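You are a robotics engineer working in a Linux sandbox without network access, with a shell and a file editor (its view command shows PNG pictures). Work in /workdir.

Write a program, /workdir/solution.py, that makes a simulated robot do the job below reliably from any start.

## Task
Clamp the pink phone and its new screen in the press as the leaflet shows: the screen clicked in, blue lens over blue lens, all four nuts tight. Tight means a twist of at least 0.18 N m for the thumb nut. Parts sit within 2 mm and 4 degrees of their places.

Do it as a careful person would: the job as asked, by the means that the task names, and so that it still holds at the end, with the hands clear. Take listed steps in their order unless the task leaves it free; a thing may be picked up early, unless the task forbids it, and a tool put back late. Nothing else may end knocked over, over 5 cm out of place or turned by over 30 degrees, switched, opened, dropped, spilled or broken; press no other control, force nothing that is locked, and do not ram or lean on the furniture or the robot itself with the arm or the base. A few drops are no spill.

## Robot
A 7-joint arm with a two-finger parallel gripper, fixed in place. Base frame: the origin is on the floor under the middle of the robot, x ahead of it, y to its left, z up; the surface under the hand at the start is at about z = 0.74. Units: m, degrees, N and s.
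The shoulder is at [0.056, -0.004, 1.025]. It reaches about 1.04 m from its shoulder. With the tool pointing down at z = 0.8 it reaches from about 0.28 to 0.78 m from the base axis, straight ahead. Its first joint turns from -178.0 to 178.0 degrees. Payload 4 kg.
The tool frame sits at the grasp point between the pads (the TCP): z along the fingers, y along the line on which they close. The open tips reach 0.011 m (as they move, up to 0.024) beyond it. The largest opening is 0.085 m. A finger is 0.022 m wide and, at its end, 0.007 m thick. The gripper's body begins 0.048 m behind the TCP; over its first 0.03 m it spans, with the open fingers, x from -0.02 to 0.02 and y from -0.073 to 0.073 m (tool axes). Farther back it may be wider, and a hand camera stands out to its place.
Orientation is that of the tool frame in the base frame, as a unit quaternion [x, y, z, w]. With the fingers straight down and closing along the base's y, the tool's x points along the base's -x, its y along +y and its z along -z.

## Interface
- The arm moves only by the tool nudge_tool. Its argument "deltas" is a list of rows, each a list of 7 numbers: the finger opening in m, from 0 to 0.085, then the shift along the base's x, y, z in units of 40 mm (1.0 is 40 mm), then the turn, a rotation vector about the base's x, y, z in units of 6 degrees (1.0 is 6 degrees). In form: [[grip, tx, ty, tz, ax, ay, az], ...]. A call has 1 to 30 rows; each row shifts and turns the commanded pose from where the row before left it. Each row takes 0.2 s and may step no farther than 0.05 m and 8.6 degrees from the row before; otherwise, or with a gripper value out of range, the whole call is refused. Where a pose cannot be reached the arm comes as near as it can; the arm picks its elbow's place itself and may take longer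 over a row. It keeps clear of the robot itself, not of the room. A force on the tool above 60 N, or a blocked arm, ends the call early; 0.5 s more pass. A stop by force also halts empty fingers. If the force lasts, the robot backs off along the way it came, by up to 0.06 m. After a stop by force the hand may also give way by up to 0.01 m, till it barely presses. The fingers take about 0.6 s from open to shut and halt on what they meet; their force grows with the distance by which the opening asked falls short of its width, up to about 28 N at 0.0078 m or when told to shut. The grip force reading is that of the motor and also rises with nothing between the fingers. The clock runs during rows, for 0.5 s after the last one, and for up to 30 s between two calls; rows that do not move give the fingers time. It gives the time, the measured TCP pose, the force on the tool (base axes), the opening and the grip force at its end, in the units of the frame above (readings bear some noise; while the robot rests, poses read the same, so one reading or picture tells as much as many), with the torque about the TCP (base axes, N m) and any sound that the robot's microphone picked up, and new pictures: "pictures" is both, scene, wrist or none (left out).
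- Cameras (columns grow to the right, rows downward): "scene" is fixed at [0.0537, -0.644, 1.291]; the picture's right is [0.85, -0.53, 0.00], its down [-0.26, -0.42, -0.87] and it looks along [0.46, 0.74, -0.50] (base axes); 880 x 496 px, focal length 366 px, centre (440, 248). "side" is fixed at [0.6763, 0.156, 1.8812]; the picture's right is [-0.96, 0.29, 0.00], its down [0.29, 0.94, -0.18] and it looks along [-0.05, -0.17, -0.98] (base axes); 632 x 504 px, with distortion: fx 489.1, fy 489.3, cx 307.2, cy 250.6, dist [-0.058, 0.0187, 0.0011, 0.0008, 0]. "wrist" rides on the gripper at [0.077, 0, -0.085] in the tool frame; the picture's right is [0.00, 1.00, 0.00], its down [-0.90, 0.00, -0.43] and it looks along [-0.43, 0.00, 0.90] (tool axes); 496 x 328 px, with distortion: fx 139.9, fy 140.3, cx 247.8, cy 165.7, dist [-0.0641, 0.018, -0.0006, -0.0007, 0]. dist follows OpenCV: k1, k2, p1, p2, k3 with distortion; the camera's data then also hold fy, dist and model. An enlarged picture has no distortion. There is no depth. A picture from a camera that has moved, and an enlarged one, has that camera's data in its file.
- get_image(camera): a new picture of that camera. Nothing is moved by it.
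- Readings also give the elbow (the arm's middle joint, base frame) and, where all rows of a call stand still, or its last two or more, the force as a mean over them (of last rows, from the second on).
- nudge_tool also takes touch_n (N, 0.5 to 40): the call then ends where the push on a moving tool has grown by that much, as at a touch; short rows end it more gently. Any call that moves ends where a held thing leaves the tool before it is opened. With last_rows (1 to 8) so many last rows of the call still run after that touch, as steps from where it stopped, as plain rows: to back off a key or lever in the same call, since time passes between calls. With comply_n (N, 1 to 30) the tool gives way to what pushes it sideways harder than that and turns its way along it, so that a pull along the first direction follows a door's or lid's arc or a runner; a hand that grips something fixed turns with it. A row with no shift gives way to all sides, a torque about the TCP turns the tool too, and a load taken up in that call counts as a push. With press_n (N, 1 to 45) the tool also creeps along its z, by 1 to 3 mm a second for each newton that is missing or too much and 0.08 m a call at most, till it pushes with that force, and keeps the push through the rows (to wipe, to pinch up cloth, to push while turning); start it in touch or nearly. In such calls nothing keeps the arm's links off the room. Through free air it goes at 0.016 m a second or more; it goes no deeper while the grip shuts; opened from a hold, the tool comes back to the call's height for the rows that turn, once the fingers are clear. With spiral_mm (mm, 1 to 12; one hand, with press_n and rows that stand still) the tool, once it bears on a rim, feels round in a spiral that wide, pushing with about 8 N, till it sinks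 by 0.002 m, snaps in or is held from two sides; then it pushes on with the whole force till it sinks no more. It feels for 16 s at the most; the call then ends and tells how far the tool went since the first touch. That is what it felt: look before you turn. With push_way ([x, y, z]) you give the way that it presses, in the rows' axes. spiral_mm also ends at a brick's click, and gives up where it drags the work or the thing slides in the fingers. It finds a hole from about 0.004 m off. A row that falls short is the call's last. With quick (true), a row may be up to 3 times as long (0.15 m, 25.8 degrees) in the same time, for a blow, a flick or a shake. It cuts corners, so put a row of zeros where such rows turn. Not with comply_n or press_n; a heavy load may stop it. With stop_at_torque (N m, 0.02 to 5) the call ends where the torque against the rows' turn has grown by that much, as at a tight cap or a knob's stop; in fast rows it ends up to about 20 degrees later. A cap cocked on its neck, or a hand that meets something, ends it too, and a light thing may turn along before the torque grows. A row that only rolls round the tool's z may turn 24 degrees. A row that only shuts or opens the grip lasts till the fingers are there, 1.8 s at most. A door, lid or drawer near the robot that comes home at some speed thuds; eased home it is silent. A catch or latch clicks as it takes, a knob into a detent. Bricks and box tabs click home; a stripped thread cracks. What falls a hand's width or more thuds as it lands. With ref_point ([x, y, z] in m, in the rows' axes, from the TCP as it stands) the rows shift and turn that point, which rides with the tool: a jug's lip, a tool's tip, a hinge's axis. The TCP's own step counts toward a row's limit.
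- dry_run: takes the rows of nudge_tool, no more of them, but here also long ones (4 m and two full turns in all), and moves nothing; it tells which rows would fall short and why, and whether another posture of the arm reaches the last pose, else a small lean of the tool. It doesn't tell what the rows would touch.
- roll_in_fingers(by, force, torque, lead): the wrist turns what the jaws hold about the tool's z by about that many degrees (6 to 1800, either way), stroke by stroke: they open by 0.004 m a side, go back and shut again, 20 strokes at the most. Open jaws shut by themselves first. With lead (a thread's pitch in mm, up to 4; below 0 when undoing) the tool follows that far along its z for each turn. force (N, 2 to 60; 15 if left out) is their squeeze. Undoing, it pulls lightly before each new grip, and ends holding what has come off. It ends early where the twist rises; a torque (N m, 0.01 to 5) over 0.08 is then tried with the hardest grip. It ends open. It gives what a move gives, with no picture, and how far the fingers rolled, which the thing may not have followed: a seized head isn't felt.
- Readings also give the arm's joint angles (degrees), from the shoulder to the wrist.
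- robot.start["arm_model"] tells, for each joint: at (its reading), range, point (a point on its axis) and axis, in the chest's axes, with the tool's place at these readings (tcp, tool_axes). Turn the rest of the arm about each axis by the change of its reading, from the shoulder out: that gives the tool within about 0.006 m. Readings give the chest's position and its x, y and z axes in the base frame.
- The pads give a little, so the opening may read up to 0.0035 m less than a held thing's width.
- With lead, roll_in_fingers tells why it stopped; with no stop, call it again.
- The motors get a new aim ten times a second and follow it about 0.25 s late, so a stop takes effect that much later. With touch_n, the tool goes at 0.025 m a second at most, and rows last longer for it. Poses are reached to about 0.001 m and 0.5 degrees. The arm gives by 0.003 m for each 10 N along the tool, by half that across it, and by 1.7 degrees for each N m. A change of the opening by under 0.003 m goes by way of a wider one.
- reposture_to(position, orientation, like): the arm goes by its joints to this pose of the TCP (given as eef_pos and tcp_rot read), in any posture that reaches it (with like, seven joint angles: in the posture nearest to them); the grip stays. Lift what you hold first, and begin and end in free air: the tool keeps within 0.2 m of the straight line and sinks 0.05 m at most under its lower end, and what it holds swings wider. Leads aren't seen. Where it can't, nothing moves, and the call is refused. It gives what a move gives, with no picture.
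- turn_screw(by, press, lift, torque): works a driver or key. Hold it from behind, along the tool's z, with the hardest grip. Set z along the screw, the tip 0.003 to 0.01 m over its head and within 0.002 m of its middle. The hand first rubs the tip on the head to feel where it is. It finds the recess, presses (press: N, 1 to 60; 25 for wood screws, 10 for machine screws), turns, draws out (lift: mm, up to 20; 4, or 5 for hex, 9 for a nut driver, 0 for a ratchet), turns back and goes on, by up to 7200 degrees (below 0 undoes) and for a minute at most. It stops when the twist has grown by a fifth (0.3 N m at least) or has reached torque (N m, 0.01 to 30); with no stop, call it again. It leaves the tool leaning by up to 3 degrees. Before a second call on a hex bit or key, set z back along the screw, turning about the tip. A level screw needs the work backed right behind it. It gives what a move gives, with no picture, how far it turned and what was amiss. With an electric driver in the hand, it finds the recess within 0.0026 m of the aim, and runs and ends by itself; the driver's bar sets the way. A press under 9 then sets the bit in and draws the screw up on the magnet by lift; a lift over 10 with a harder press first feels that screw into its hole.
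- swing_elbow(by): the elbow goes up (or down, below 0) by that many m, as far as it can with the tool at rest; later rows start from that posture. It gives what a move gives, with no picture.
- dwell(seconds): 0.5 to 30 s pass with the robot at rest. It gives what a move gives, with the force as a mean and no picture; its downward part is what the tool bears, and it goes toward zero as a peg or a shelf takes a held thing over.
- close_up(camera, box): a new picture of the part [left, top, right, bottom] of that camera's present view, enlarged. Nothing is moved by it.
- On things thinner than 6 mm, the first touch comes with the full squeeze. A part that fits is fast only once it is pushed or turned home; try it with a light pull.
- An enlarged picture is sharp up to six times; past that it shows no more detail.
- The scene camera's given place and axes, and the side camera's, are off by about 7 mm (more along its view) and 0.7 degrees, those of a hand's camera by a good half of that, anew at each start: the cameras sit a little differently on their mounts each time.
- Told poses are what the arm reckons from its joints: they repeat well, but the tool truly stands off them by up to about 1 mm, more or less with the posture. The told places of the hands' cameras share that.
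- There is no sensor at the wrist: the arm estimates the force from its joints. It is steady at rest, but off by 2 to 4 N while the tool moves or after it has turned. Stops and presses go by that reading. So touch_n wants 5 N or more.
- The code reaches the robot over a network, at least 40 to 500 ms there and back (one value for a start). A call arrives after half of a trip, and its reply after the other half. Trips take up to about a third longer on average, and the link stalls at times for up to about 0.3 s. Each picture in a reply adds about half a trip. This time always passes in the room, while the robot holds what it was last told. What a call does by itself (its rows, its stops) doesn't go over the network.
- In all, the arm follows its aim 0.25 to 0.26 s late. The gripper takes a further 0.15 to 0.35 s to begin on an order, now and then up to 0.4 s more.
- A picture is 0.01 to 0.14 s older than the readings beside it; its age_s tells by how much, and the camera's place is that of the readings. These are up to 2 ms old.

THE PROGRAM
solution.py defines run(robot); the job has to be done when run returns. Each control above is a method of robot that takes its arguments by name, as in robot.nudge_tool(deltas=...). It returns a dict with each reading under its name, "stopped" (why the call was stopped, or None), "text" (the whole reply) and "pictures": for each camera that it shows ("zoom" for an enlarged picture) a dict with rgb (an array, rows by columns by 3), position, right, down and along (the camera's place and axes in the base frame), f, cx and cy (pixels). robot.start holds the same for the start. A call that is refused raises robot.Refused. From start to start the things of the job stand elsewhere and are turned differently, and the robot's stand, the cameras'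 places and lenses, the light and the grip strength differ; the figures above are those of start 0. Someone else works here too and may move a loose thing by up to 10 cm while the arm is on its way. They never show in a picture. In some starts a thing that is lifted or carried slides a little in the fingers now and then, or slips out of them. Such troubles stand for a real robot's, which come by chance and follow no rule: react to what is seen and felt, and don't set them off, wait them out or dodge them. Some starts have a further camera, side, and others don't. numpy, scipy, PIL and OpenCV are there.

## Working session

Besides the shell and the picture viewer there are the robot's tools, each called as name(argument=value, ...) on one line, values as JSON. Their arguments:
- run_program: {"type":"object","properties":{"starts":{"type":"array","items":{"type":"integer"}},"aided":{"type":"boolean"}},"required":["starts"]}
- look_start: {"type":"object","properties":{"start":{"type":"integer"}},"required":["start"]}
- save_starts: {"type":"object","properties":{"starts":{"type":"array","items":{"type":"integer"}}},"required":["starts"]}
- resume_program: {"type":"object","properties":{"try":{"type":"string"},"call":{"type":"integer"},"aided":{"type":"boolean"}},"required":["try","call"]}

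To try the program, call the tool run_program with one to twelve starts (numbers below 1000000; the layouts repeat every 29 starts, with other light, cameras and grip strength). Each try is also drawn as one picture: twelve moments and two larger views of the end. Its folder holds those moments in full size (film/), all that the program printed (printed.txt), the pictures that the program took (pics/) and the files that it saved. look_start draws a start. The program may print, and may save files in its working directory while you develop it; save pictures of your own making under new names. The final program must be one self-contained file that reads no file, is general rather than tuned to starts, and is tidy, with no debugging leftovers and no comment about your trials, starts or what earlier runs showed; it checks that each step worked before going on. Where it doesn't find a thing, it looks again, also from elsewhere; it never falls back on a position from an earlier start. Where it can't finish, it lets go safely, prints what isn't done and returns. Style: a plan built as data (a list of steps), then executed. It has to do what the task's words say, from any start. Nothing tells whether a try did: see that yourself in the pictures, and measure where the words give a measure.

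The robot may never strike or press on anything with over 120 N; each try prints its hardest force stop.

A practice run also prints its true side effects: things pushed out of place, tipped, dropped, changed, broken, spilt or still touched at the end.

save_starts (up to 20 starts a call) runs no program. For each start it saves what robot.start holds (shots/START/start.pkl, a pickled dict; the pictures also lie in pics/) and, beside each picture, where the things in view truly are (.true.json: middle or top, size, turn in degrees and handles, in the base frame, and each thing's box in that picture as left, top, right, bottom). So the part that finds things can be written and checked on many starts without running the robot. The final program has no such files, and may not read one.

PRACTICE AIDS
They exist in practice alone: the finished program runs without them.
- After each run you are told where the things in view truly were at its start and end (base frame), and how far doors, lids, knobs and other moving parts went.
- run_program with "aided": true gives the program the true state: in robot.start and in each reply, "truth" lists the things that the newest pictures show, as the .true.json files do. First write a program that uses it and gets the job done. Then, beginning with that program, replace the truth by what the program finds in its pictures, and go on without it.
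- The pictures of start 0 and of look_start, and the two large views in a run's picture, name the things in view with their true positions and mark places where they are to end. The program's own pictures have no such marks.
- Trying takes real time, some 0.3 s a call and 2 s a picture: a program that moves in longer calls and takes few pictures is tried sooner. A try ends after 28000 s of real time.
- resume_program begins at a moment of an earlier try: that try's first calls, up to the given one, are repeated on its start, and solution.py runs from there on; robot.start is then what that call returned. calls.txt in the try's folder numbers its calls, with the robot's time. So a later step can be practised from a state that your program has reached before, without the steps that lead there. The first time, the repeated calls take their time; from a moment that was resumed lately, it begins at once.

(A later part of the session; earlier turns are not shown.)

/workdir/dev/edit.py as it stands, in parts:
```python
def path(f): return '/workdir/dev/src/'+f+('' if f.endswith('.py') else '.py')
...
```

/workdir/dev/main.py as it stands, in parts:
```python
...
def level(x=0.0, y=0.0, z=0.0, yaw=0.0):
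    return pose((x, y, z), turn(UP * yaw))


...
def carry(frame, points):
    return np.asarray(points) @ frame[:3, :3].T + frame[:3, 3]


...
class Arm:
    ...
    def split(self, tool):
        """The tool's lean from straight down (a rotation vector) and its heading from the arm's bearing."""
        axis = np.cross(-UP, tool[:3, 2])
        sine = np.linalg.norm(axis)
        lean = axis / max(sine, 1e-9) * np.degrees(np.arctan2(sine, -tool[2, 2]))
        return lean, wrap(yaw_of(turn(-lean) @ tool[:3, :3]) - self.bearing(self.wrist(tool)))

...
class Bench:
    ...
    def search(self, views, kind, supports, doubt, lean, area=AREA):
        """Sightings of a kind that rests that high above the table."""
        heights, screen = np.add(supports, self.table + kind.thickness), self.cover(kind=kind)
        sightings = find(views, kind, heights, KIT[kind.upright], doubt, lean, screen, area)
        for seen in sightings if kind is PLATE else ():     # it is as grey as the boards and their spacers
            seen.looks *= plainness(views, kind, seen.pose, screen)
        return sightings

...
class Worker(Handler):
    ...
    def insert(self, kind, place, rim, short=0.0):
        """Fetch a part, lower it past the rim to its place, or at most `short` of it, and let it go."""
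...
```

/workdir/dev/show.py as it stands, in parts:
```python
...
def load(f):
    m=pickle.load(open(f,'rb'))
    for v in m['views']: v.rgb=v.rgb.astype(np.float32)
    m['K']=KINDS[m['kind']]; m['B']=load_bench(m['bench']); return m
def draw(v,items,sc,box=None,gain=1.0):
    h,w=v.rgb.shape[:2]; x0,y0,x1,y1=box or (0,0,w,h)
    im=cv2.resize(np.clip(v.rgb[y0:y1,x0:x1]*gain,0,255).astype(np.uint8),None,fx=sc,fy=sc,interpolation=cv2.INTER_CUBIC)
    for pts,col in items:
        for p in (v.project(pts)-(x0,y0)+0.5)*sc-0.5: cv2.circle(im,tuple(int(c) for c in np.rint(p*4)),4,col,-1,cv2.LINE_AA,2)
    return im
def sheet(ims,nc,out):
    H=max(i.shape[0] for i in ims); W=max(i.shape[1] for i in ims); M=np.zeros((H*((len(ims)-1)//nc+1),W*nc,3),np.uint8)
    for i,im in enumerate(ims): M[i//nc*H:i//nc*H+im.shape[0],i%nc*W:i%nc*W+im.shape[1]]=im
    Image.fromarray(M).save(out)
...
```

```bash
cd /workdir/runs; grep -h CHECK 029_start1{18,22,24,17}/trace.txt | sed 's/np.float64//g; s/[(),]//g' | cut -c1-140; cd ../dev; python3 t_nut.py 029_start118 029_start122 029_start124 | cut -c1-220
```

```text
CHECK [0.28 24.8 0.17 25.2 0.19 25.2 0.04 25.6 0.08 25.6 0.03 26.0 -0.05 26.0 0.0 25.6]
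CHECK [0.43 24.4 0.32 24.8 0.29 25.2 0.29 25.6 0.29 25.6 0.21 26.0 0.13 26.0 0.11 26.0]
CHECK [0.37 24.4 0.31 24.8 0.23 25.2 0.23 25.6 0.22 25.6 0.21 26.0 0.16 26.0 0.04 26.0]
CHECK [0.28 24.0 0.49 24.0 0.56 24.4 0.53 24.4 0.41 24.4 0.38 24.8 0.41 25.2 0.4 25.6]
CHECK [0.31 25.6 0.24 25.9 0.12 25.9 0.19 25.6 0.09 25.6 -0.01 25.2 0.01 25.2 -0.24 24.8]
CHECK [0.42 25.6 0.28 25.6 0.39 25.9 0.26 25.9 0.32 25.9 0.16 25.6 0.15 25.6 0.1 25.2]
CHECK [0.33 24.8 0.35 25.2 0.16 25.6 0.17 25.6 0.03 25.9 0.04 25.9 0.19 25.9 -0.09 25.9]
CHECK [0.35 25.9 0.36 25.9 0.16 25.9 0.15 25.6 0.22 25.6 0.0 25.2 0.0 24.8 -0.15 24.5]
CHECK [0.3 25.9 0.28 25.9 0.05 25.9 0.18 25.9 0.11 25.6 -0.04 25.2 -0.08 25.2 -0.11 24.8]
CHECK [0.26 24.1 0.62 24.1 0.6 24.5 0.62 25.2 0.5 25.2 0.56 25.6 0.42 25.6 0.51 25.9]
CHECK [-0.08 24.5 0.26 24.1 0.5 24.5 0.38 24.8 0.4 25.2 0.29 25.6 0.36 25.6 0.35 25.9]
CHECK [0.28 24.5 0.48 24.1 0.61 24.5 0.55 24.8 0.63 25.2 0.47 25.6 0.5 25.6 0.5 25.6]
CHECK [0.31 25.5 0.35 25.9 0.2 25.9 0.14 25.9 0.19 25.9 0.23 25.5 0.07 25.5 0.16 25.2]
CHECK [0.38 25.9 0.1 25.9 0.15 25.9 -0.04 25.5 -0.1 25.5 -0.06 25.2 -0.17 25.2 -0.04 24.8]
CHECK [0.1 24.5 0.4 24.1 0.65 24.5 0.52 24.8 0.5 25.2 0.33 25.5 0.44 25.5 0.26 25.9]
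CHECK [0.59 24.5 0.2 24.8 0.24 25.2 0.2 25.5 0.08 25.5 0.08 25.9 0.08 25.9 0.02 25.9]Traceback (most recent call last):
  File "/workdir/dev/t_nut.py", line 6, in <module>
    if l.startswith('== '): step=int(l.split()[1]);
                                 ~~~^^^^^^^^^^^^^^
ValueError: invalid literal for int() with base 10: 'mess'
```

```bash
cd /workdir/runs; for s in 117 122 124 127 130; do echo "--- $s"; awk '/== 7/{f=1} /== 8/{f=0} f' 029_start$s/trace.txt | grep -E "^ > (pick|put_aside|push_clear)|^ < (shove|feel|push)|study|!! [a-z]|^     <pressure" | cut -c1-140 | head -22; done
```

```text
--- 117
 > push_clear <pressure plate [630.5 313.4 752.9] yaw 0.2 tilt 11.1 q 0.93*1.00>
 < shove 0.1813
 < push_clear True
 > pick <pressure plate [457.2 312.8 752.9] yaw 0.2 tilt 11.1 q 0.93*1.00> <grip h0 l0.0 t0.0 a0.0>
   m059 study 4 views cpu 1 <pressure plate [459.  310.4 750.1] yaw 0.3 tilt 2.3 q 0.99*1.00> true-seen=[-0.1  0.6 -0.1] tilt 2
 > pick <pressure plate [459.  310.4 750.1] yaw 0.3 tilt 2.3 q 0.93*1.00> <grip h0 l0.0 t0.0 a0.0>
   m061 study 4 views cpu 1 <pressure plate [459.1 310.7 750.1] yaw 0.2 tilt 2.6 q 1.00*1.00> true-seen=[-0.3  0.4 -0.1] tilt 2
 < feel_top 0.0000
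 > pick <cross bar [696.6 -65.1 760.1] yaw 89.9 tilt 0.1 q 0.76*1.00> <grip h180 l0.0 t0.0 a0.0>
--- 122
 > push_clear <pressure plate [648.1 216.8 753. ] yaw -1.4 tilt 11.9 q 0.98*1.00>
 < shove 0.0010
 < push_clear True
 > push_clear <pressure plate [648.1 216.8 753. ] yaw -1.4 tilt 11.9 q 0.98*1.00>
 < shove 0.0007
 < push_clear True
 > push_clear <pressure plate [648.1 216.8 753. ] yaw -1.4 tilt 11.9 q 0.98*1.00>
 < push_clear False
!! lay on the plate: the pressure plate cannot be reached
     <pressure plate [648.1 216.8 753.4] yaw -1.5 tilt 11.8 q 1.00*1.00> true-seen=[-0.2 -0.6  0.5] tilt 11
 > push_clear <pressure plate [648.1 216.8 753.4] yaw -1.5 tilt 11.8 q 1.00*1.00>
 < shove 0.0002
 < push_clear True
 > push_clear <pressure plate [648.1 216.8 753.4] yaw -1.5 tilt 11.8 q 1.00*1.00>
 < shove 0.0005
 < push_clear True
 > push_clear <pressure plate [648.1 216.8 753.4] yaw -1.5 tilt 11.8 q 1.00*1.00>
 < push_clear False
!! lay on the plate: the pressure plate cannot be reached
     <pressure plate [668.6 217.2 756.1] yaw -1.5 tilt 6.6 q 0.77*1.00> true-seen=[-20.6   0.2  -2.2] tilt 11
 > pick <pressure plate [668.6 217.2 756.1] yaw -1.5 tilt 6.6 q 0.77*1.00> <grip h0 l0.0 t0.0 a0.0>
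   m053 study 4 views cpu 2 <pressure plate [648.1 216.9 753.7] yaw -1.6 tilt 11.7 q 0.99*1.00> true-seen=[-0.2 -0.8  0.2] tilt 11
--- 124
 > push_clear <pressure plate [648.  314.7 754. ] yaw 0.0 tilt 11.9 q 0.96*1.00>
 < shove 0.1807
 < push_clear True
 > pick <pressure plate [475.2 314.6 754. ] yaw 0.0 tilt 11.9 q 0.96*1.00> <grip h0 l0.0 t0.0 a0.0>
   m055 study 4 views cpu 14 <pressure plate [484.  330.8 774.7] yaw -2.3 tilt 17.3 q 0.20*0.87> true-seen=[  1.   16.6 -22.9] tilt 5
!! lay on the plate: the pressure plate is not where it was seen
     <pressure plate [483.4 346.8 752.2] yaw 152.6 tilt 6.3 q 0.99*1.00> true-seen=[ 0.5  0.8 -0.2] tilt 5
 > pick <pressure plate [483.4 346.8 752.2] yaw 152.6 tilt 6.3 q 0.99*1.00> <grip h180 l0.0 t0.0 a0.0>
   m057 study 4 views cpu 1 <pressure plate [483.6 347.1 751.6] yaw 152.5 tilt 5.1 q 0.99*1.00> true-seen=[0.3 0.5 0.4] tilt 5
 < feel_top -0.0003
 > pick <cross bar [697.1 -82.3 759.6] yaw 83.4 tilt 0.1 q 0.68*1.00> <grip h180 l0.0 t0.0 a0.0>
--- 127
 > push_clear <pressure plate [543.6 149.2 748.1] yaw 90.5 tilt 0.0 q 0.99*1.00>
 < shove 0.1196
 < push_clear True
 > pick <pressure plate [542.7 260.8 748.1] yaw 90.5 tilt 0.0 q 0.99*1.00> <grip h0 l0.0 t0.0 a0.0>
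   m055 study 4 views cpu 1 <pressure plate [537.2 260.3 748.2] yaw 91.1 tilt 0.2 q 1.00*1.00> true-seen=[-0.2  0.7 -0.2] tilt 0
 < feel_top -0.0001
 > pick <cross bar [ 690.5 -121.3  760.3] yaw 86.6 tilt 0.0 q 0.88*1.00> <grip h180 l0.0 t0.0 a0.0>
--- 130
 > push_clear <pressure plate [652.9  28.6 759.9] yaw 178.0 tilt 27.1 q 0.92*1.00>
 < push_clear False
!! lay on the plate: the pressure plate cannot be reached
     <pressure plate [653.   28.6 760.2] yaw 177.9 tilt 27.3 q 0.89*1.00> true-seen=[ 0.1  0.2 -0.7] tilt 27
 > push_clear <pressure plate [653.   28.6 760.2] yaw 177.9 tilt 27.3 q 0.89*1.00>
 < push_clear False
!! lay on the plate: the pressure plate cannot be reached
     <pressure plate [438.  -38.8 747.3] yaw 83.5 tilt 0.0 q 0.74*1.00> true-seen=[215.   65.8  12.7] tilt 27
 > pick <pressure plate [438.  -38.8 747.3] yaw 83.5 tilt 0.0 q 0.74*1.00> <grip h0 l0.0 t0.0 a0.0>
   m053 study 4 views cpu 12 <pressure plate [438.9 -30.1 762.8] yaw 82.9 tilt 21.2 q 0.52*1.00> true-seen=[213.6  55.7  -3. ] tilt 27
 > pick <pressure plate [438.9 -30.1 762.8] yaw 82.9 tilt 21.2 q 0.74*1.00> <grip h180 l0.0 t0.0 a0.0>
   m055 study 4 views cpu 16 <pressure plate [437.6 -41.5 761.4] yaw 83.6 tilt 0.0 q 0.55*1.00> true-seen=[215.4  68.5  -1.4] tilt 27
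 > pick <pressure plate [437.6 -41.5 761.4] yaw 83.6 tilt 0.0 q 0.74*1.00> <grip h0 l0.0 t0.0 a0.0>
   m057 study 4 views cpu 12 <pressure plate [436.8 -49.3 763.3] yaw 82.8 tilt 22.1 q 0.53*1.00> true-seen=[215.6  74.9  -3.6] tilt 27
 > pick <pressure plate [436.8 -49.3 763.3] yaw 82.8 tilt 22.1 q 0.74*1.00> <grip h180 l0.0 t0.0 a0.0>
   m059 study 4 views cpu 14 <pressure plate [440.  -45.5 762.1] yaw 83.6 tilt 0.1 q 0.66*1.00> true-seen=[213.   72.5  -2.1] tilt 27
 > pick <pressure plate [440.  -45.5 762.1] yaw 83.6 tilt 0.1 q 0.74*1.00> <grip h180 l0.0 t0.0 a0.0>
   m061 study 4 views cpu 10 <pressure plate [438.8 -50.  772.1] yaw 83.6 tilt 0.8 q 0.62*1.00> true-seen=[214.2  77.  -12.1] tilt 27
 > pick <pressure plate [438.8 -50.  772.1] yaw 83.6 tilt 0.8 q 0.74*1.00> <grip h180 l0.0 t0.0 a0.0>
   m063 study 4 views cpu 11 <pressure plate [438.4 -50.6 772.9] yaw 83.5 tilt 1.0 q 0.62*1.00> true-seen=[214.6  77.5 -12.9] tilt 27
!! lay on the plate: the pressure plate is not in the fingers
     <pressure plate [533.  -28.2 786.1] yaw 83.3 tilt 15.7 q 0.59*1.00> true-seen=[121.1  55.  -26.2] tilt 27
```

```bash
cd /workdir/runs; awk '/== 7/{f=1} /== 8/{f=0} f' 029_start122/trace.txt | head -24 | cut -c1-170; for s in 118 122; do echo "--- $s"; awk '/== 7/{f=1} /== mess bar/{f=0} f' 029_start$s/trace.txt | grep -E "^ < (shove|feel|push)|^ > shove" | cut -c1-140 | tail -8; done; for s in 117 118 122 124 127; do echo "--- $s";  awk '/== 8/{f=1} /== 9/{f=0} f' 029_start$s/trace.txt | grep -E "^ < (shove)|^ > (pick|push)|study|!!" | cut -c1-140 | head -5; done
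```

```text
== 7 lay on the plate
 > push_clear <pressure plate [648.1 216.8 753. ] yaw -1.4 tilt 11.9 q 0.98*1.00>
 > shove [[727.7 214.8 773.4] 88.6] [[546.8 219.3 773.4] 88.6]
316 nudge delta=3 t=492.7 p=[0.3128,0.4208,1.0058] F=[1.0,3.7,-2.2] w=0.0 j=[29,26,-43,90,20,62,82]  
317 nudge delta=1 t=493.5 p=[0.3128,0.4208,1.0058] F=[0.9,3.8,-1.9] w=0.0 j=[29,26,-43,90,20,62,82]  
318 nudge delta=14 t=496.9 p=[0.7288,0.2158,0.8201] F=[0.4,0.0,-0.5] w=0.0 j=[14,57,-14,61,22,51,56]  
319 nudge delta=2 t=497.9 p=[0.7277,0.2152,0.798] F=[0.9,0.6,-0.1] w=0.0 j=[14,58,-13,62,23,48,55]  
320 nudge delta=1 t=498.7 p=[0.7278,0.2156,0.7985] F=[0.7,1.2,0.0] w=0.0 j=[14,58,-13,62,23,48,55]  
321 nudge delta=13 touch=6 t=501.9 p=[0.7275,0.2158,0.7762] F=[-1.3,-1.2,2.1] w=0.0 j=[15,60,-13,63,23,46,54]  
322 nudge delta=1 t=502.6 p=[0.7276,0.2158,0.7761] F=[-2.7,-0.3,3.7] w=0.0 j=[15,60,-13,63,23,46,54]  
323 nudge delta=4 t=504.0 p=[0.7282,0.2144,0.804] F=[0.6,1.3,-2.0] w=0.0 j=[14,58,-14,62,22,49,55]  
 < shove 0.0010
 < push_clear True
 > push_clear <pressure plate [648.1 216.8 753. ] yaw -1.4 tilt 11.9 q 0.98*1.00>
 > shove [[727.7 214.8 773.4] -91.4] [[546.8 219.3 773.4] -91.4]
324 nudge delta=3 t=506.2 p=[0.7283,0.2145,0.8039] F=[0.6,1.1,-2.1] w=0.0 j=[14,58,-14,62,22,49,55]  
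325 nudge delta=1 t=507.0 p=[0.7283,0.2151,0.8199] F=[0.2,-0.2,-1.7] w=0.0 j=[14,57,-14,61,22,51,56]  
326 nudge delta=24 t=512.4 p=[0.7283,0.2148,0.8203] F=[0.0,0.7,-2.7] w=0.0 j=[32,57,27,62,-22,51,-99]  
327 nudge delta=2 t=513.4 p=[0.728,0.2146,0.7981] F=[0.4,1.1,-0.5] w=0.0 j=[32,59,26,63,-22,48,-98]  
328 nudge delta=1 t=514.1 p=[0.728,0.2148,0.7989] F=[-0.1,1.3,-1.1] w=0.0 j=[32,59,26,63,-22,48,-98]  
329 nudge delta=13 touch=6 t=517.3 p=[0.7277,0.2155,0.776] F=[-0.5,-1.5,2.6] w=0.0 j=[32,60,26,64,-23,46,-98]  
330 nudge delta=1 t=518.1 p=[0.7275,0.2157,0.7753] F=[-1.6,-0.5,3.0] w=0.0 j=[31,60,26,64,-23,46,-98]  
331 nudge delta=4 t=519.5 p=[0.7284,0.215,0.8043] F=[0.7,0.4,0.2] w=0.0 j=[32,58,26,62,-22,50,-98]  
 < shove 0.0007
--- 118
 < shove 0.1419
 < push_clear True
 < feel_top 0.0017
 > shove [[639.1  83.4 803.3] -90.0] [[639.1  92.4 803.3] -90.0]
 < shove 0.0082
 > shove [[639.1 257.4 803.3] 90.0] [[639.1 248.4 803.3] 90.0]
 < shove 0.0089
 < feel_top 0.0001
--- 122
 < push_clear True
 > shove [[726.2 216.8 772.2] 0.5] [[565.2 215.4 772.2] 0.5]
 < shove 0.0010
 < push_clear True
 > shove [[722.3 216.7 771.2] 90.5] [[561.3 215.4 771.2] 90.5]
 < shove 0.1612
 < push_clear True
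 < feel_top 0.0000
--- 117
 > pick <cross bar [744.6 -65.1 760.1] yaw 90.0 tilt 0.0 q 0.75*1.00> <grip h180 l0.0 t0.0 a0.0>
   m071 study 4 views cpu 15 <cross bar [743.9 -64.9 760.7] yaw 90.1 tilt 10.1 q 0.86*1.00> true-seen=[-0.7 -0.1  0.2] tilt 0
 > pick <cross bar [743.9 -64.9 760.7] yaw 90.1 tilt 10.1 q 0.75*1.00> <grip h180 l0.0 t0.0 a0.0>
   m073 study 4 views cpu 6 <cross bar [743.9 -64.8 761.2] yaw 89.9 tilt 10.4 q 0.92*0.98> true-seen=[-0.8 -0.2 -0.3] tilt 0
!! set the first bar: the cross bar does not lie in the fingers as expected
--- 118
 > pick <cross bar [ 749.3 -104.8  759.1] yaw 85.0 tilt 0.1 q 0.78*1.00> <grip h180 l0.0 t0.0 a0.0>
--- 122
 > pick <cross bar [ 742.6 -204.2  761.6] yaw 84.5 tilt 0.1 q 0.97*1.00> <grip h180 l0.0 t0.0 a0.0>
--- 124
 > pick <cross bar [745.  -88.3 759.2] yaw 82.5 tilt 0.0 q 0.65*1.00> <grip h0 l0.0 t0.0 a0.0>
--- 127
 > pick <cross bar [ 738.5 -124.2  760.2] yaw 86.5 tilt 0.1 q 0.64*1.00> <grip h180 l0.0 t0.0 a0.0>
```

```bash
cd /workdir/runs; awk '/== 1 /{f=1} /!!/{if(f){print; exit}} f' 029_start117/trace.txt | grep -v close_up | tail -14 | cut -c1-170; echo; awk '/== 8 /{f=1} /!!/{if(f){print; exit}} f' 029_start117/trace.txt | grep -E "look_in|study|pick|!!" | cut -c1-170; for s in 117 118 127; do echo "--- $s";  awk '/== mess nut/{f=1} /== 14/{f=0} f' 029_start$s/trace.txt | grep -E "^ > (pick|put_aside)|study|!!|^== m|^     <thumb nut#" | cut -c1-140 | head -16; done
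```

```text
52 nudge delta=1 touch=10 t=103.7 p=[0.8033,-0.1001,0.76] F=[1.1,-0.3,0.0] w=0.0851 j=[-6,63,4,60,-5,36,1]  
53 nudge delta=1 t=104.6 p=[0.802,-0.1004,0.76] F=[2.3,0.7,2.5] w=0.0851 j=[-6,62,4,60,-5,36,1]  
54 nudge delta=1 t=105.5 p=[0.8027,-0.1012,0.76] F=[0.6,1.4,1.6] w=0.0851 j=[-6,62,4,61,-5,36,1]  
55 nudge delta=3 t=107.2 p=[0.8027,-0.1011,0.7598] F=[1.0,-0.6,2.7] w=0.0759 j=[-6,62,4,61,-5,36,1]  
56 nudge delta=4 t=108.7 p=[0.8026,-0.1009,0.7912] F=[2.1,0.4,0.9] w=0.0759 j=[-6,60,4,60,-4,39,1]  
 < pick True
 > put_aside .
57 nudge delta=2 t=109.8 p=[0.8025,-0.1008,0.8189] F=[0.2,-0.6,-1.1] w=0.0759 j=[-6,58,4,59,-4,42,1]  
58 nudge delta=8 t=112.0 p=[0.6658,-0.2194,0.8196] F=[0.9,0.2,2.7] w=0.0759 j=[-25,46,-4,86,-5,27,18]  
59 nudge delta=2 t=113.1 p=[0.6646,-0.2187,0.7846] F=[0.4,-0.1,2.6] w=0.0759 j=[-25,49,-4,88,-5,23,18]  
60 nudge delta=1 t=114.0 p=[0.6648,-0.2191,0.7853] F=[0.8,0.2,2.0] w=0.0759 j=[-25,49,-4,88,-5,23,18]  
61 nudge delta=29 touch=6 t=116.5 p=[0.6664,-0.2204,0.776] F=[3.0,-0.2,-0.1] w=0.0759 j=[-25,50,-4,87,-5,22,18] row 9: TOUCH 
62 nudge delta=24 touch=6 t=118.0 p=[0.6661,-0.2194,0.776] F=[0.2,-0.8,-0.4] w=0.0759 j=[-25,50,-4,88,-5,22,18] row 4: TOUCH 
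!! set the first end stop: the spot for the end stop is not as it was seen

 > pick <cross bar [744.6 -65.1 760.1] yaw 90.0 tilt 0.0 q 0.75*1.00> <grip h180 l0.0 t0.0 a0.0>
   m071 study 4 views cpu 15 <cross bar [743.9 -64.9 760.7] yaw 90.1 tilt 10.1 q 0.86*1.00> true-seen=[-0.7 -0.1  0.2] tilt 0
 < pick False
 > pick <cross bar [743.9 -64.9 760.7] yaw 90.1 tilt 10.1 q 0.75*1.00> <grip h180 l0.0 t0.0 a0.0>
   m073 study 4 views cpu 6 <cross bar [743.9 -64.8 761.2] yaw 89.9 tilt 10.4 q 0.92*0.98> true-seen=[-0.8 -0.2 -0.3] tilt 0
 < pick True
   m074 look_in_hand cross bar fit=0.86 all=0.89 looks=0.59 d=[0.3 0.2 0.3] r=[0.  0.1 0.1] true-seen=[-0.1 -0.4 -0.2] tilt 9
   m075 look_in_hand cross bar fit=0.87 all=0.90 looks=0.61 d=[0.2 0.2 0.5] r=[0.  0.3 0.1] true-seen=[-0.2 -0.4 -0.4] tilt 9
   m076 look_in_hand press fit=0.49 all=0.86 looks=1.00 d=[-0.  -1.5  0.2] r=[ 0.   0.  -0.1] 
   m077 look_in_hand cross bar fit=0.87 all=0.89 looks=0.47 d=[-0.3  0.1 -0.2] r=[ 0.   0.1 -0. ] true-seen=[-0.9 -0.8  0.1] tilt 9
   m078 look_in_hand cross bar fit=0.87 all=0.89 looks=0.48 d=[-0.3  0.1 -0.2] r=[ 0.  0. -0.] true-seen=[-0.9 -0.8  0.1] tilt 9
   m079 look_in_hand press fit=0.08 all=0.86 looks=1.00 d=[-0.2 -1.1  0.1] r=[ 0.  0. -0.] 
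   m080 look_in_hand cross bar fit=0.88 all=0.88 looks=0.33 d=[-0.5  0.3 -0.3] r=[0.  0.1 0.1] true-seen=[-0.1 -0.7  0.2] tilt 9
   m081 look_in_hand cross bar fit=0.89 all=0.89 looks=0.34 d=[-0.4  0.3 -0.4] r=[0. 0. 0.] true-seen=[-0.  -0.8  0.3] tilt 9
!! set the first bar: the cross bar does not lie in the fingers as expected
--- 117
== mess nut
 > pick <thumb nut [350.8 104.3 754.2] yaw 31.2 tilt 0.2 q 1.00*1.00> <grip h90 l-36 t0 a0.0>
 > put_aside
     <thumb nut#4 [461.3  53.4 764.9] yaw -29.6 tilt 5.4 q 0.92*1.00> true-seen=[-0.7 -0.5 -0.6] tilt 90
== mess nut2
 > pick <thumb nut#4 [461.3  53.4 764.9] yaw -29.6 tilt 5.4 q 0.92*1.00> <grip h90 l-30 t0 a0.0>
   m102 study 4 views cpu 29 <thumb nut#4 [464.   52.1 764.6] yaw -28.9 tilt 7.6 q 0.88*1.00> true-seen=[-0.7 -0.1 -0.1] tilt 90
 > pick <thumb nut#4 [464.   52.1 764.6] yaw -28.9 tilt 7.6 q 0.92*1.00> <grip h-90 l-30 t0 a0.0>
 > put_aside
     <thumb nut#4 [460.2  95.1 764.4] yaw 59.4 tilt 1.0 q 0.95*1.00> true-seen=[ 0.1 -0.3  0.1] tilt 90
 > pick <thumb nut [523.7  78.1 753.6] yaw -8.2 tilt 0.3 q 1.00*1.00> <grip h30 l0.0 t0.0 a0.0>
 > pick <thumb nut [549.7 160.1 753.9] yaw -1.4 tilt 0.4 q 0.98*1.00> <grip h0 l0.0 t0.0 a0.0>
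!! screw on nut 2: the thumb nut is not in the fingers
     <thumb nut#4 [460.3  95.1 764.1] yaw 59.2 tilt 0.9 q 0.76*1.00> true-seen=[ 0.1 -0.3  0.4] tilt 90
 > pick <thumb nut [548.9 156.2 754.5] yaw 24.0 tilt 0.0 q 0.94*1.00> <grip h330 l0.0 t0.0 a0.0>
 > pick <thumb nut [513.5 249.6 754.7] yaw -13.2 tilt 0.3 q 0.97*1.00> <grip h30 l0.0 t0.0 a0.0>
--- 118
== mess nut
 > pick <thumb nut [404.1 128.4 754.3] yaw 22.8 tilt 0.1 q 0.97*1.00> <grip h90 l-36 t0 a0.0>
 > put_aside
     <thumb nut#4 [409.2 188.9 764.7] yaw -3.6 tilt 1.8 q 0.95*1.00> true-seen=[ 1.2 -0.5 -0.2] tilt 90
== mess nut2
 > pick <thumb nut#4 [409.2 188.9 764.7] yaw -3.6 tilt 1.8 q 0.95*1.00> <grip h90 l-30 t0 a0.0>
   m084 study 4 views cpu 48 <thumb nut#4 [411.2 189.2 764.7] yaw -3.4 tilt 7.5 q 0.88*1.00> true-seen=[ 1.3 -0.9 -0.2] tilt 90
 > pick <thumb nut#4 [411.2 189.2 764.7] yaw -3.4 tilt 7.5 q 0.95*1.00> <grip h-90 l-30 t0 a0.0>
 > put_aside
     <thumb nut#4 [428.5 155.2 764.8] yaw 86.6 tilt 0.2 q 0.83*1.00> true-seen=[ 1.1 -0.4 -0.2] tilt 90
 > pick <thumb nut [459.8 210.6 754.8] yaw -8.9 tilt 0.2 q 1.00*1.00> <grip h30 l0.0 t0.0 a0.0>
 > pick <thumb nut [553.8 206.4 754.3] yaw -10.2 tilt 0.2 q 1.00*1.00> <grip h0 l0.0 t0.0 a0.0>
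 > pick <thumb nut [752.7 141.4 753.7] yaw -10.5 tilt 0.3 q 0.97*1.00> <grip h150 l0.0 t0.0 a0.0>
 > pick <thumb nut#4 [428.5 155.2 764.8] yaw 86.6 tilt 0.2 q 0.83*1.00> <grip h-90 l-24 t0 a0.0>
   m117 study 4 views cpu 11 <thumb nut#4 [428.6 156.9 764.3] yaw 86.6 tilt 7.6 q 0.94*1.00> true-seen=[ 1.  -0.4  0.1] tilt 90
 > pick <thumb nut#4 [428.6 156.9 764.3] yaw 86.6 tilt 7.6 q 0.83*1.00> <grip h-90 l-24 t0 a0.0>
--- 127
== mess nut
 > pick <thumb nut [462.8 125.  755.5] yaw 20.0 tilt 0.1 q 0.99*1.00> <grip h90 l-36 t0 a0.0>
 > put_aside
     <thumb nut#4 [487.9 159.2 765.3] yaw -9.8 tilt 8.5 q 0.90*1.00> true-seen=[ 0.8  0.4 -0.9] tilt 90
== mess nut2
 > pick <thumb nut#4 [487.9 159.2 765.3] yaw -9.8 tilt 8.5 q 0.90*1.00> <grip h90 l-30 t0 a0.0>
 > put_aside
 > pick <thumb nut [478.5 136.7 750.6] yaw 15.8 tilt 0.0 q 0.90*1.00> <grip h0 l0.0 t0.0 a0.0>
   m084 study 4 views cpu 36 <thumb nut [468.9 145.3 765.8] yaw 21.3 tilt 29.5 q 0.07*0.00> true-seen=[-48.5  -6.1 -12.7] tilt 180
!! screw on nut 1: the thumb nut is not where it was seen
 > pick <thumb nut [416.2 139.1 751.1] yaw 18.8 tilt 0.0 q 0.94*1.00> <grip h0 l0.0 t0.0 a0.0>
   m086 study 4 views cpu 35 <thumb nut#3 [416.6 139.2 750. ] yaw 20.5 tilt 0.2 q 0.85*1.00> true-seen=[ 0.4 -0.2  1.5] tilt 180
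 > pick <thumb nut [517.1  62.9 754.2] yaw 4.8 tilt 0.2 q 0.99*1.00> <grip h0 l0.0 t0.0 a0.0>
 > pick <thumb nut [458.5 305.3 754.5] yaw 7.9 tilt 0.1 q 0.99*1.00> <grip h30 l0.0 t0.0 a0.0>
 > pick <thumb nut [387.  396.4 755. ] yaw 5.0 tilt 0.1 q 0.99*1.00> <grip h60 l0.0 t0.0 a0.0>
 > pick <thumb nut#3 [416.6 139.2 750. ] yaw 20.5 tilt 0.2 q 0.94*1.00> <grip h90 l-30 t0 a0.0>
```

```bash
cd /workdir/runs; grep -h -E "m[0-9]+ study" 02[6-9]_start*/trace.txt | python3 -c "
import sys,re
n=0
for l in sys.stdin:
    m=re.search(r'<(.*?) \[.*tilt ([\d.]+) q (\S+)> true-seen=\[(.*)\] tilt (\d+)',l)
    if not m or '#' in m[1]: continue
    t=min(int(m[5]),180-int(m[5])); n+=1
    e=[abs(float(x)) for x in m[4].split()]
    if abs(t-float(m[2]))>2.2 and max(e)<5 and t<60: print(m[1],m[2],t,m[3],m[4])
print(n)"; echo; grep -h -A2 "> locate <cross bar" 02[6-9]_start*/trace.txt | grep remeasure | sed 's/.*fit=\([0-9.]*\).*looks=\([0-9.]*\).*/\1 \2/' | awk '{printf "%.2f\n",$1*$2}' | sort | tr '\n' ' '; echo; grep -E "m07[0-3]" 029_start117/trace.txt | cut -c1-150; ls 029_start117/film
```

```text
pressure plate 2.5 0 0.89*1.00  0.4 -0.3  0.2
cross bar 7.7 11 0.97*0.94  0.5  0.8 -0.8
cross bar 15.9 13 0.93*1.00 -1.   0.  -1.7
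pressure plate 8.1 11 0.98*1.00 -0.3  0.4 -0.3
cross bar 10.1 0 0.86*1.00 -0.7 -0.1  0.2
cross bar 10.4 0 0.92*0.98 -0.8 -0.2 -0.3
553

0.00 0.08 0.18 0.20 0.43 0.46 0.50 0.55 0.57 0.69 0.71 0.73 0.73 0.74 0.74 0.76 0.76 0.76 0.78 0.79 0.79 0.81 0.81 0.82 0.82 0.83 0.84 0.84 0.84 0.85 0.85 0.86 0.86 0.87 0.88 0.88 0.89 0.90 0.90 0.90 0.91 0.91 0.92 0.92 0.92 0.92 0.92 0.92 0.92 0.92 0.92 0.93 0.93 0.93 0.93 0.93 0.93 0.93 0.93 0.93 0.93 0.93 0.93 0.94 0.94 0.95 0.95 0.95 0.95 0.96 0.96 0.96 0.96 0.96 0.97 0.97 0.97 0.97 0.98 0.98 0.98 0.98 0.99 0.99 0.99 1.00 1.00 
   m070 remeasure cross bar fit=0.85 all=0.93 looks=0.84 d=[-1.6  0.3  2.3] r=[ 0. -0.  0.] true-seen=[-0.2  1.7 -1.4] tilt 0
   m071 study 4 views cpu 15 <cross bar [743.9 -64.9 760.7] yaw 90.1 tilt 10.1 q 0.86*1.00> true-seen=[-0.7 -0.1  0.2] tilt 0
   m072 remeasure cross bar fit=0.94 all=0.99 looks=0.78 d=[-0.  -0.1  0.5] r=[ 0.   0.1 -0. ] true-seen=[-0.7 -0.  -0.4] tilt 0
   m073 study 4 views cpu 6 <cross bar [743.9 -64.8 761.2] yaw 89.9 tilt 10.4 q 0.92*0.98> true-seen=[-0.8 -0.2 -0.3] tilt 0
00_0s.png
01_104s.png
02_168s.png
03_332s.png
04_518s.png
05_920s.png
06_1139s.png
07_1592s.png
08_1966s.png
09_2711s.png
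10_3164s.png
11_3518s.png
```

```bash
cd /workdir/dev; cat > /tmp/v.py <<'E'
import sys; sys.path.insert(0,'/workdir/dev')
from show import *
import glob
m=load('/workdir/runs/029_start117/m071.pkl')
ims=[draw(v,[(carry(m['pose'],BAR.points[BAR.role!='foot'][::2]),(0,255,0))],1,None,1.8) for v in m['views'][:3]]
d=pickle.load(open('/workdir/runs/029_start117/stock0.pkl','rb'))
v=d['views'][1]; v.rgb=v.rgb.astype(np.float32)
ims.append(draw(v,[(carry(level(0.68,-0.22,0.74),STOP.points[::4]),(0,255,0))],1,None,1.5))
sheet(ims,2,'/tmp/w.png')
E
python3 /tmp/v.py
```

```text
(no output)
```

View /tmp/w.png

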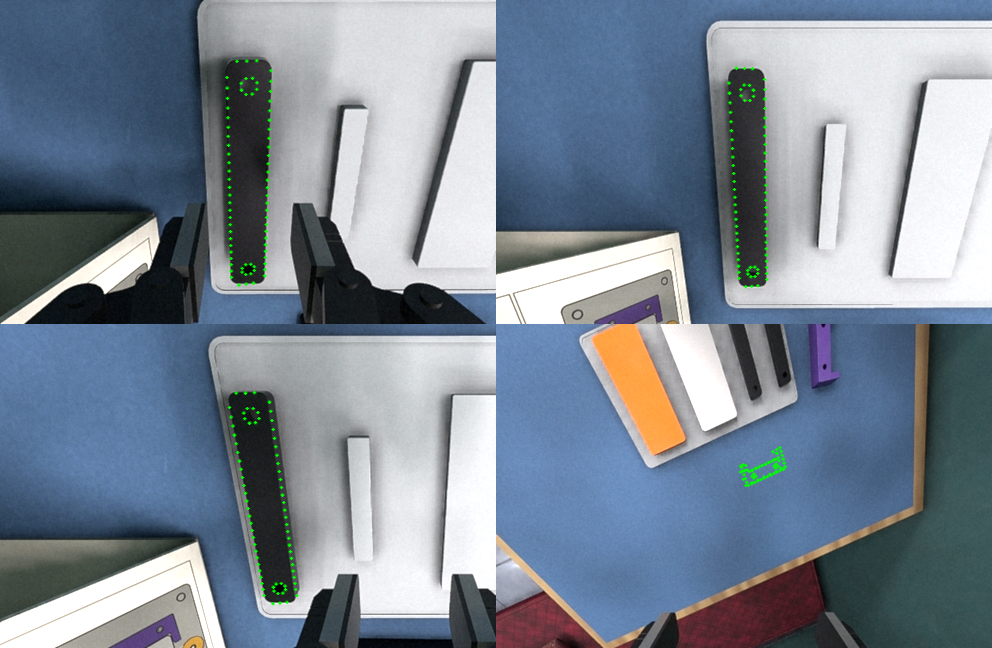

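```bash
cd /workdir/dev; wc -l src/*.py; cat src/60_bench.py
```

```text
   15 src/00_head.py
   70 src/10_geom.py
  170 src/20_arm.py
   80 src/30_cam.py
  197 src/40_kinds.py
  302 src/50_fit.py
  227 src/60_bench.py
   45 src/65_grip.py
  319 src/70_work.py
  261 src/75_build.py
   48 src/80_plan.py
 1734 total


# ---------------------------------------------------------------- what is known of the table

TABLE_HEIGHT = 0.74
MAP_CELL = 0.005
CORNERS = np.array([(1, 1), (-1, -1), (1, -1), (-1, 1)])
POSTS = np.array([((x - 0.003, y - 0.003, 0.0), (x + 0.003, y + 0.003, height))
                  for place, height in (((STUD_X, STUD_Y), STUD_HEIGHT), ((PIN_X, PIN_Y), PIN_HEIGHT))
                  for x, y in CORNERS * place])
POST_POINTS = np.vstack([np.mgrid[low[0]:high[0]:2j, low[1]:high[1]:2j, 0:high[2]:7j].reshape(3, -1).T
                         for low, high in POSTS])
KIT = {STOP: 2, BED: 1, PHONE: 1, SCREEN: 1, PAD: 1, PLATE: 1, BAR: 2, NUT: 4}
SUPPORTS = (0.005, 0.015, 0.025), (0.035, 0.045, 0.055)     # how high above the table a fallen part may lie
TILTS = (0, 0, 0), (-18, 0, 0), (18, 0, 0), (0, -18, 0), (0, 18, 0), (-36, 0, 0), (36, 0, 0), (0, -36, 0), (0, 36, 0)


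def distance_to(boxes, points):
    """The least distance between any of the points and any of the boxes."""
    outside = np.maximum(np.maximum(boxes[:, :1] - points, points - boxes[:, 1:]), 0.0)
    return np.sqrt((outside ** 2).sum(2).min(initial=1.0))


def grown(boxes, margin):
    return boxes + np.array([[-margin], [margin]])


class Bench:
    """The press, the leaflet and the parts, as last seen."""

    def __init__(self):
        self.press = self.leaflet = self.bare = self.cells = self.border = None
        self.loose, self.seated = [], []
        self.known = []         # the loose parts as they were before the present stock-taking
        self.last = None        # the part being dealt with, where it was last held or expected
        self.blanks = []        # where a part was looked for or gripped in vain

    @property
    def table(self):
        return self.press[2, 3] - PRESS.thickness

    def cover(self, but=None, kind=None):
        """A function that tells which points are hidden by the things other than one, or are seen
        against a known part of the given kind."""
        parts = [part for part in self.loose + self.seated if part is not but]
        things = [(self.press, POSTS)] + [(part.pose, part.kind.boxes - ((0, 0, 0), (0, 0, 0.0005))) for part in parts]
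        if self.leaflet is not None:
            things.append((self.leaflet @ pose(rotation=turn((LEAFLET.slope, 0, 0))), grown(LEAFLET.boxes, 0.004)))
        alike = [(part.pose, grown(part.kind.boxes, 0.002)) for part in parts if kind and part.kind in attitudes(kind)]

        def hidden(view, points):
            return np.any([view.hidden_by(*thing, points) for thing in things]
                          + [view.hidden_by(*thing, 2 * points - view.eye) for thing in alike], 0)
        return hidden

    def clearance(self, tools, boxes, but=None):
        """The least distance of boxes that ride with the tool from the things, and from the table."""
        things = [Sighting(PRESS, self.press), Sighting(LEAFLET, self.leaflet), *self.loose, *self.seated]
        points = np.vstack([carry(self.press, POST_POINTS)]
                           + [carry(thing.pose, thing.kind.solid) for thing in things if thing is not but])
        least = 1.0
        for tool in tools:
            local = carry(inverse(tool), points)
            least = min(least, distance_to(boxes, local[(np.abs(local[:, :2]) < 0.16).all(1)]))
            lowest = np.minimum(boxes[:, 0] * tool[2, :3], boxes[:, 1] * tool[2, :3]).sum(1) + tool[2, 3]
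            least = min(least, lowest[4:].min(initial=9.0) - self.table - SPACER)
        return least

    def map_table(self, views):
        """Note where the table is bare, going by its colour around the press."""
        around = carry(self.press, edge_points(rectangle(0.26, 0.16), 0.005)[0] - UP * PRESS.thickness)
        own = np.nanmedian(np.array(hues(colours_at(views, around, None))[:2]).reshape(2, -1), 1)
        maps = [top_view(view, self.table, AREA, MAP_CELL) for view in views]
        red, blue, _ = hues(np.array([colours for colours, _ in maps]))
        bare = (np.hypot(red - own[0], blue - own[1]) < 0.17).any(0).astype(np.uint8)
        _, labels, stats, _ = cv2.connectedComponentsWithStats(cv2.morphologyEx(bare, cv2.MORPH_OPEN, np.ones((3, 3))))
        self.bare, self.cells = labels == 1 + stats[1:, cv2.CC_STAT_AREA].argmax(), maps[0][1]
        self.border = cv2.convexHull(self.cells[self.bare][:, :2].astype(np.float32))

    def on_table(self, frame):
        return cv2.pointPolygonTest(self.border, (frame[0, 3], frame[1, 3]), True) > 0.02

    def bare_share(self, kind, frame):
        """How much of the table is bare where a part at this pose would cover it."""
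        cells = np.rint((carry(frame, kind.face)[:, :2] - self.cells[0, 0, :2]) / MAP_CELL).astype(int)
        return self.bare[tuple(np.clip(cells, 0, np.array(self.bare.shape) - 1).T)].mean()

    def on_press(self, part):
        return distance_to(PRESS.boxes, carry(inverse(self.press), carry(part.pose, part.kind.solid)) * (1, 1, 0)) == 0

    def as_laid_out(self, part):
        return abs(part.pose[2, 3] - part.kind.thickness - part.kind.rests - self.table) < 0.003

    def overlap(self, known, seen):
        """Whether a sighting takes up the room of a known thing, or lies under one that has never been moved."""
        points = carry(inverse(known.pose) @ seen.pose, seen.kind.face)
        under, over = 0.03 if self.as_laid_out(known) else 0.008, min(0.003, seen.kind.thickness - 0.004)
        boxes = known.kind.boxes[:, :, None] + np.array([[(0.002, 0.002, -under)], [(-0.002, -0.002, over)]])
        return ((points > boxes[:, 0]) & (points < boxes[:, 1])).all(2).any(0).mean() > 0.12

    def remeasure(self, views, part, shift, lift, lean, guess=None):
        """Measure a part that lies within these bounds of where it is thought, or guessed, to be."""
        kind, frame = (guess or part).kind, (guess or part).pose
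        spin = min(15.0, np.degrees(min(shift, 0.008) / kind.radius))
        return measure(views, kind, frame, (shift, shift, lift, lean, lean, spin),
                       (0.02, 0.02, lift / 2, lean, lean, 20.0), self.cover(part, kind))

    def study(self, views, part):
        """Measure a part that may lie anyhow near where it is thought to be, in the views that show it largest."""
        views = sorted((edges.view for edges in edges_in(views, part.kind, part.pose)),
                       key=lambda view: np.linalg.norm(view.eye - part.pose[:3, 3]) / view.focal)[:5]
        feet = {max(self.table, part.pose[2, 3] - part.kind.thickness + rise) for rise in (0.0, -SPACER, SPACER)}
        flats = [Sighting(kind, level(*part.pose[:2, 3], foot + kind.thickness, yaw_of(part.pose) + yaw))
                 for kind in attitudes(part.kind) for foot in feet
                 for yaw in np.arange(0, kind.period, 30 if kind is NUT_ON_RIM else 180)]
        best = self.remeasure(views, part, 0.015, 0.008, 8.0)
        for tilt, lift, lean in [((0, 0, 0), 0.003, 0.3)] + [(tilt, 0.008, 12.0) for tilt in TILTS]:
            guesses = [Sighting(flat.kind, nudged(flat.pose, (0, 0, 0, *tilt))) for flat in flats
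                       if flat.kind in KIT or not any(tilt)]
            best = max([self.remeasure(views, part, 0.015, lift, lean, guess) for guess in guesses] + [best],
                       key=lambda seen: seen.quality)
            best = max(best, self.remeasure(views, part, 0.003, 0.003, 4.0, best), key=lambda seen: seen.quality)
            if best.fit * best.looks > 0.88:
                break
        return best

    def free_spots(self, part, shoulder):
        """Poses for a part on the bare table in easy reach, the nearest first. One that has fallen over
        is rolled so far that it will settle on its next face, or else only turned to lie another way."""
        kind = part.kind
        room = cv2.distanceTransform(self.bare.astype(np.uint8), cv2.DIST_L2, 5) * MAP_CELL
        spots = self.cells[::3, ::3][room[::3, ::3] > kind.radius + 0.015]
        spots = spots[np.abs(np.linalg.norm(spots[:, :2] - shoulder[:2], axis=1) - 0.52) < 0.13]
        for other in self.loose:
            if other is not part:
                away = np.linalg.norm(spots[:, :2] - other.pose[:2, 3], axis=1)
                spots = spots[away > kind.radius + other.kind.radius + 0.015]
        spots = spots[np.argsort(np.linalg.norm(spots - part.pose[:3, 3], axis=1))]
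        for rolls, swings in ((kind.rolls, (0, -30, 30, -60, 60, 90, -90)), ((0.0,), (90, -90, 45, -45, 0))):
            for spot, swing, roll in product(spots, swings, rolls):
                frame = nudged(level(*spot, yaw_of(part.pose) + swing), (0, 0, 0, roll, 0, 0))
                yield shifted(frame, UP * (self.table + (0.02 if roll else 0.0) - Sighting(kind, frame).lowest))

    def find_leaflet(self, views):
        face = np.mgrid[-0.2:0.2:9j, 0.01:0.31:7j, 0:1].reshape(3, -1).T
        ring = edge_points(rectangle(0.45, 0.352, at=(0.0, 0.161)), 0.04)[0]
        weights = np.r_[np.full(len(face), 1 / len(face)), np.full(len(ring), -1 / len(ring))]
        places = np.mgrid[0.4:0.95:0.015, -0.4:0.6:0.02, self.table:1:1].reshape(3, -1).T
        best = []
        for yaw in range(-120, -59, 6):
            shape = carry(level(yaw=yaw), np.vstack([face, ring]) @ turn((LEAFLET.slope, 0, 0)).T)
            tints = np.array([white(*hues(view.sample(view.project(places[:, None] + shape)))) for view in views])
            scores = np.nansum(tints, 0) / np.maximum(np.isfinite(tints).sum(0), 1) @ weights
            best.append((scores.max(), *places[scores.argmax()], yaw))
        seen = measure(views, LEAFLET, level(*max(best)[1:]), (0.025, 0.02, 0.002, 2.0, 0.0, 6.0),
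                       (0.05, 0.05, 0.002, 2.0, 0.2, 10.0))
        if seen.fit < 0.3:
            raise Trouble("the leaflet is not clearly seen")
        self.leaflet = seen.pose

    def missing(self):
        """The kinds of which a part is neither in the press nor known to lie on the table."""
        known = [part.kind.upright for part in self.seated + self.loose]
        return [kind for kind, count in KIT.items() if known.count(kind) < count]

    def note_seated(self, part):
        self.loose.remove(part)
        self.seated.append(part)
        self.last = None

    def doubt(self, part):
        """Note that a part was not to be had where it was thought to be."""
        self.blanks.append(Sighting(part.kind, part.pose))
        self.last, part.fit = self.last or part, 0.0

    def trust(self, seen):
        """A sighting's quality, marked down if it has misled before or lies far from where the part was last."""
        blanks = sum(blank.kind is seen.kind and seen.stray(blank.pose) < 0.012 for blank in self.blanks)
        away = min((apart(part.pose, seen.pose) for part in [*self.known, self.last]
                    if part and part.kind in attitudes(seen.kind)), default=0.0)
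        usual = seen.kind in KIT and self.as_laid_out(seen)
        return (seen.quality + 0.1 * usual) * 0.7 ** blanks * (1 - 0.5 * ramp(away, 0.11, 0.2))

    def has_room(self, seen):
        others = [Sighting(PRESS, self.press)] + self.seated + self.loose
        return self.on_table(seen.pose) and seen.lowest > self.table - 0.006 and not any(
            self.overlap(other, seen) or (other.kind in attitudes(seen.kind) and apart(other.pose, seen.pose) < 0.02)
            for other in others)

    def admit(self, sightings, least):
        """Add to the loose parts the best sightings that are of a missing kind and have room where they are."""
        for seen in sorted(sightings, key=self.trust, reverse=True):
            if seen.kind.upright in self.missing() and self.trust(seen) > least and self.has_room(seen):
                self.loose.append(seen)

    def search(self, views, kind, supports, doubt, lean, area=AREA):
        """Sightings of a kind that rests that high above the table."""
        heights, screen = np.add(supports, self.table + kind.thickness), self.cover(kind=kind)
        sightings = find(views, kind, heights, KIT[kind.upright], doubt, lean, screen, area)
        for seen in sightings if kind is PLATE else ():     # it is as grey as the boards and their spacers
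            seen.looks *= plainness(views, kind, seen.pose, screen)
        return sightings

    def search_near(self, views, part):
        """Sightings of a part that lies anyhow near where it was, the likeliest places measured with care."""
        area = np.repeat(part.pose[:2, 3], 2) + np.array([-1, 1, -1, 1]) * (0.13 + part.kind.radius)
        leads = [seen for kind, supports in product(attitudes(part.kind), SUPPORTS)
                 for seen in self.search(views, kind, supports, 0.006, 10.0, area) if self.has_room(seen)]
        found = []
        while leads and len(found) < 3 and all(seen.fit * seen.looks < 0.78 for seen in found):
            best = max(leads, key=self.trust)
            found.append(self.study(views, best))
            leads = [lead for lead in leads if apart(lead.pose, best.pose) > 0.015]
        return found

    def take_stock(self, views):
        """Find the parts that are not yet in the press: as last seen, lying flat, or wherever one may have fallen."""
        self.known, self.loose = [part for part in self.loose if part.quality], []
        self.admit([self.remeasure(views, part, 0.006, 0.002, 0.3) for part in self.known], 0.55)
        found = [seen for kind in self.missing() for seen in self.search(views, kind, (0.0, SPACER), 0.002, 0.0)]
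        if self.last:
            self.admit(found, 0.86)
            if self.last.kind.upright in self.missing():
                found += self.search_near(views, self.last)
        self.admit(found, 0.55)
        self.admit([Sighting(part.kind, part.pose, 0.5, 0.5) for part in self.known], 0.0)
        self.admit(found, 0.25)
```

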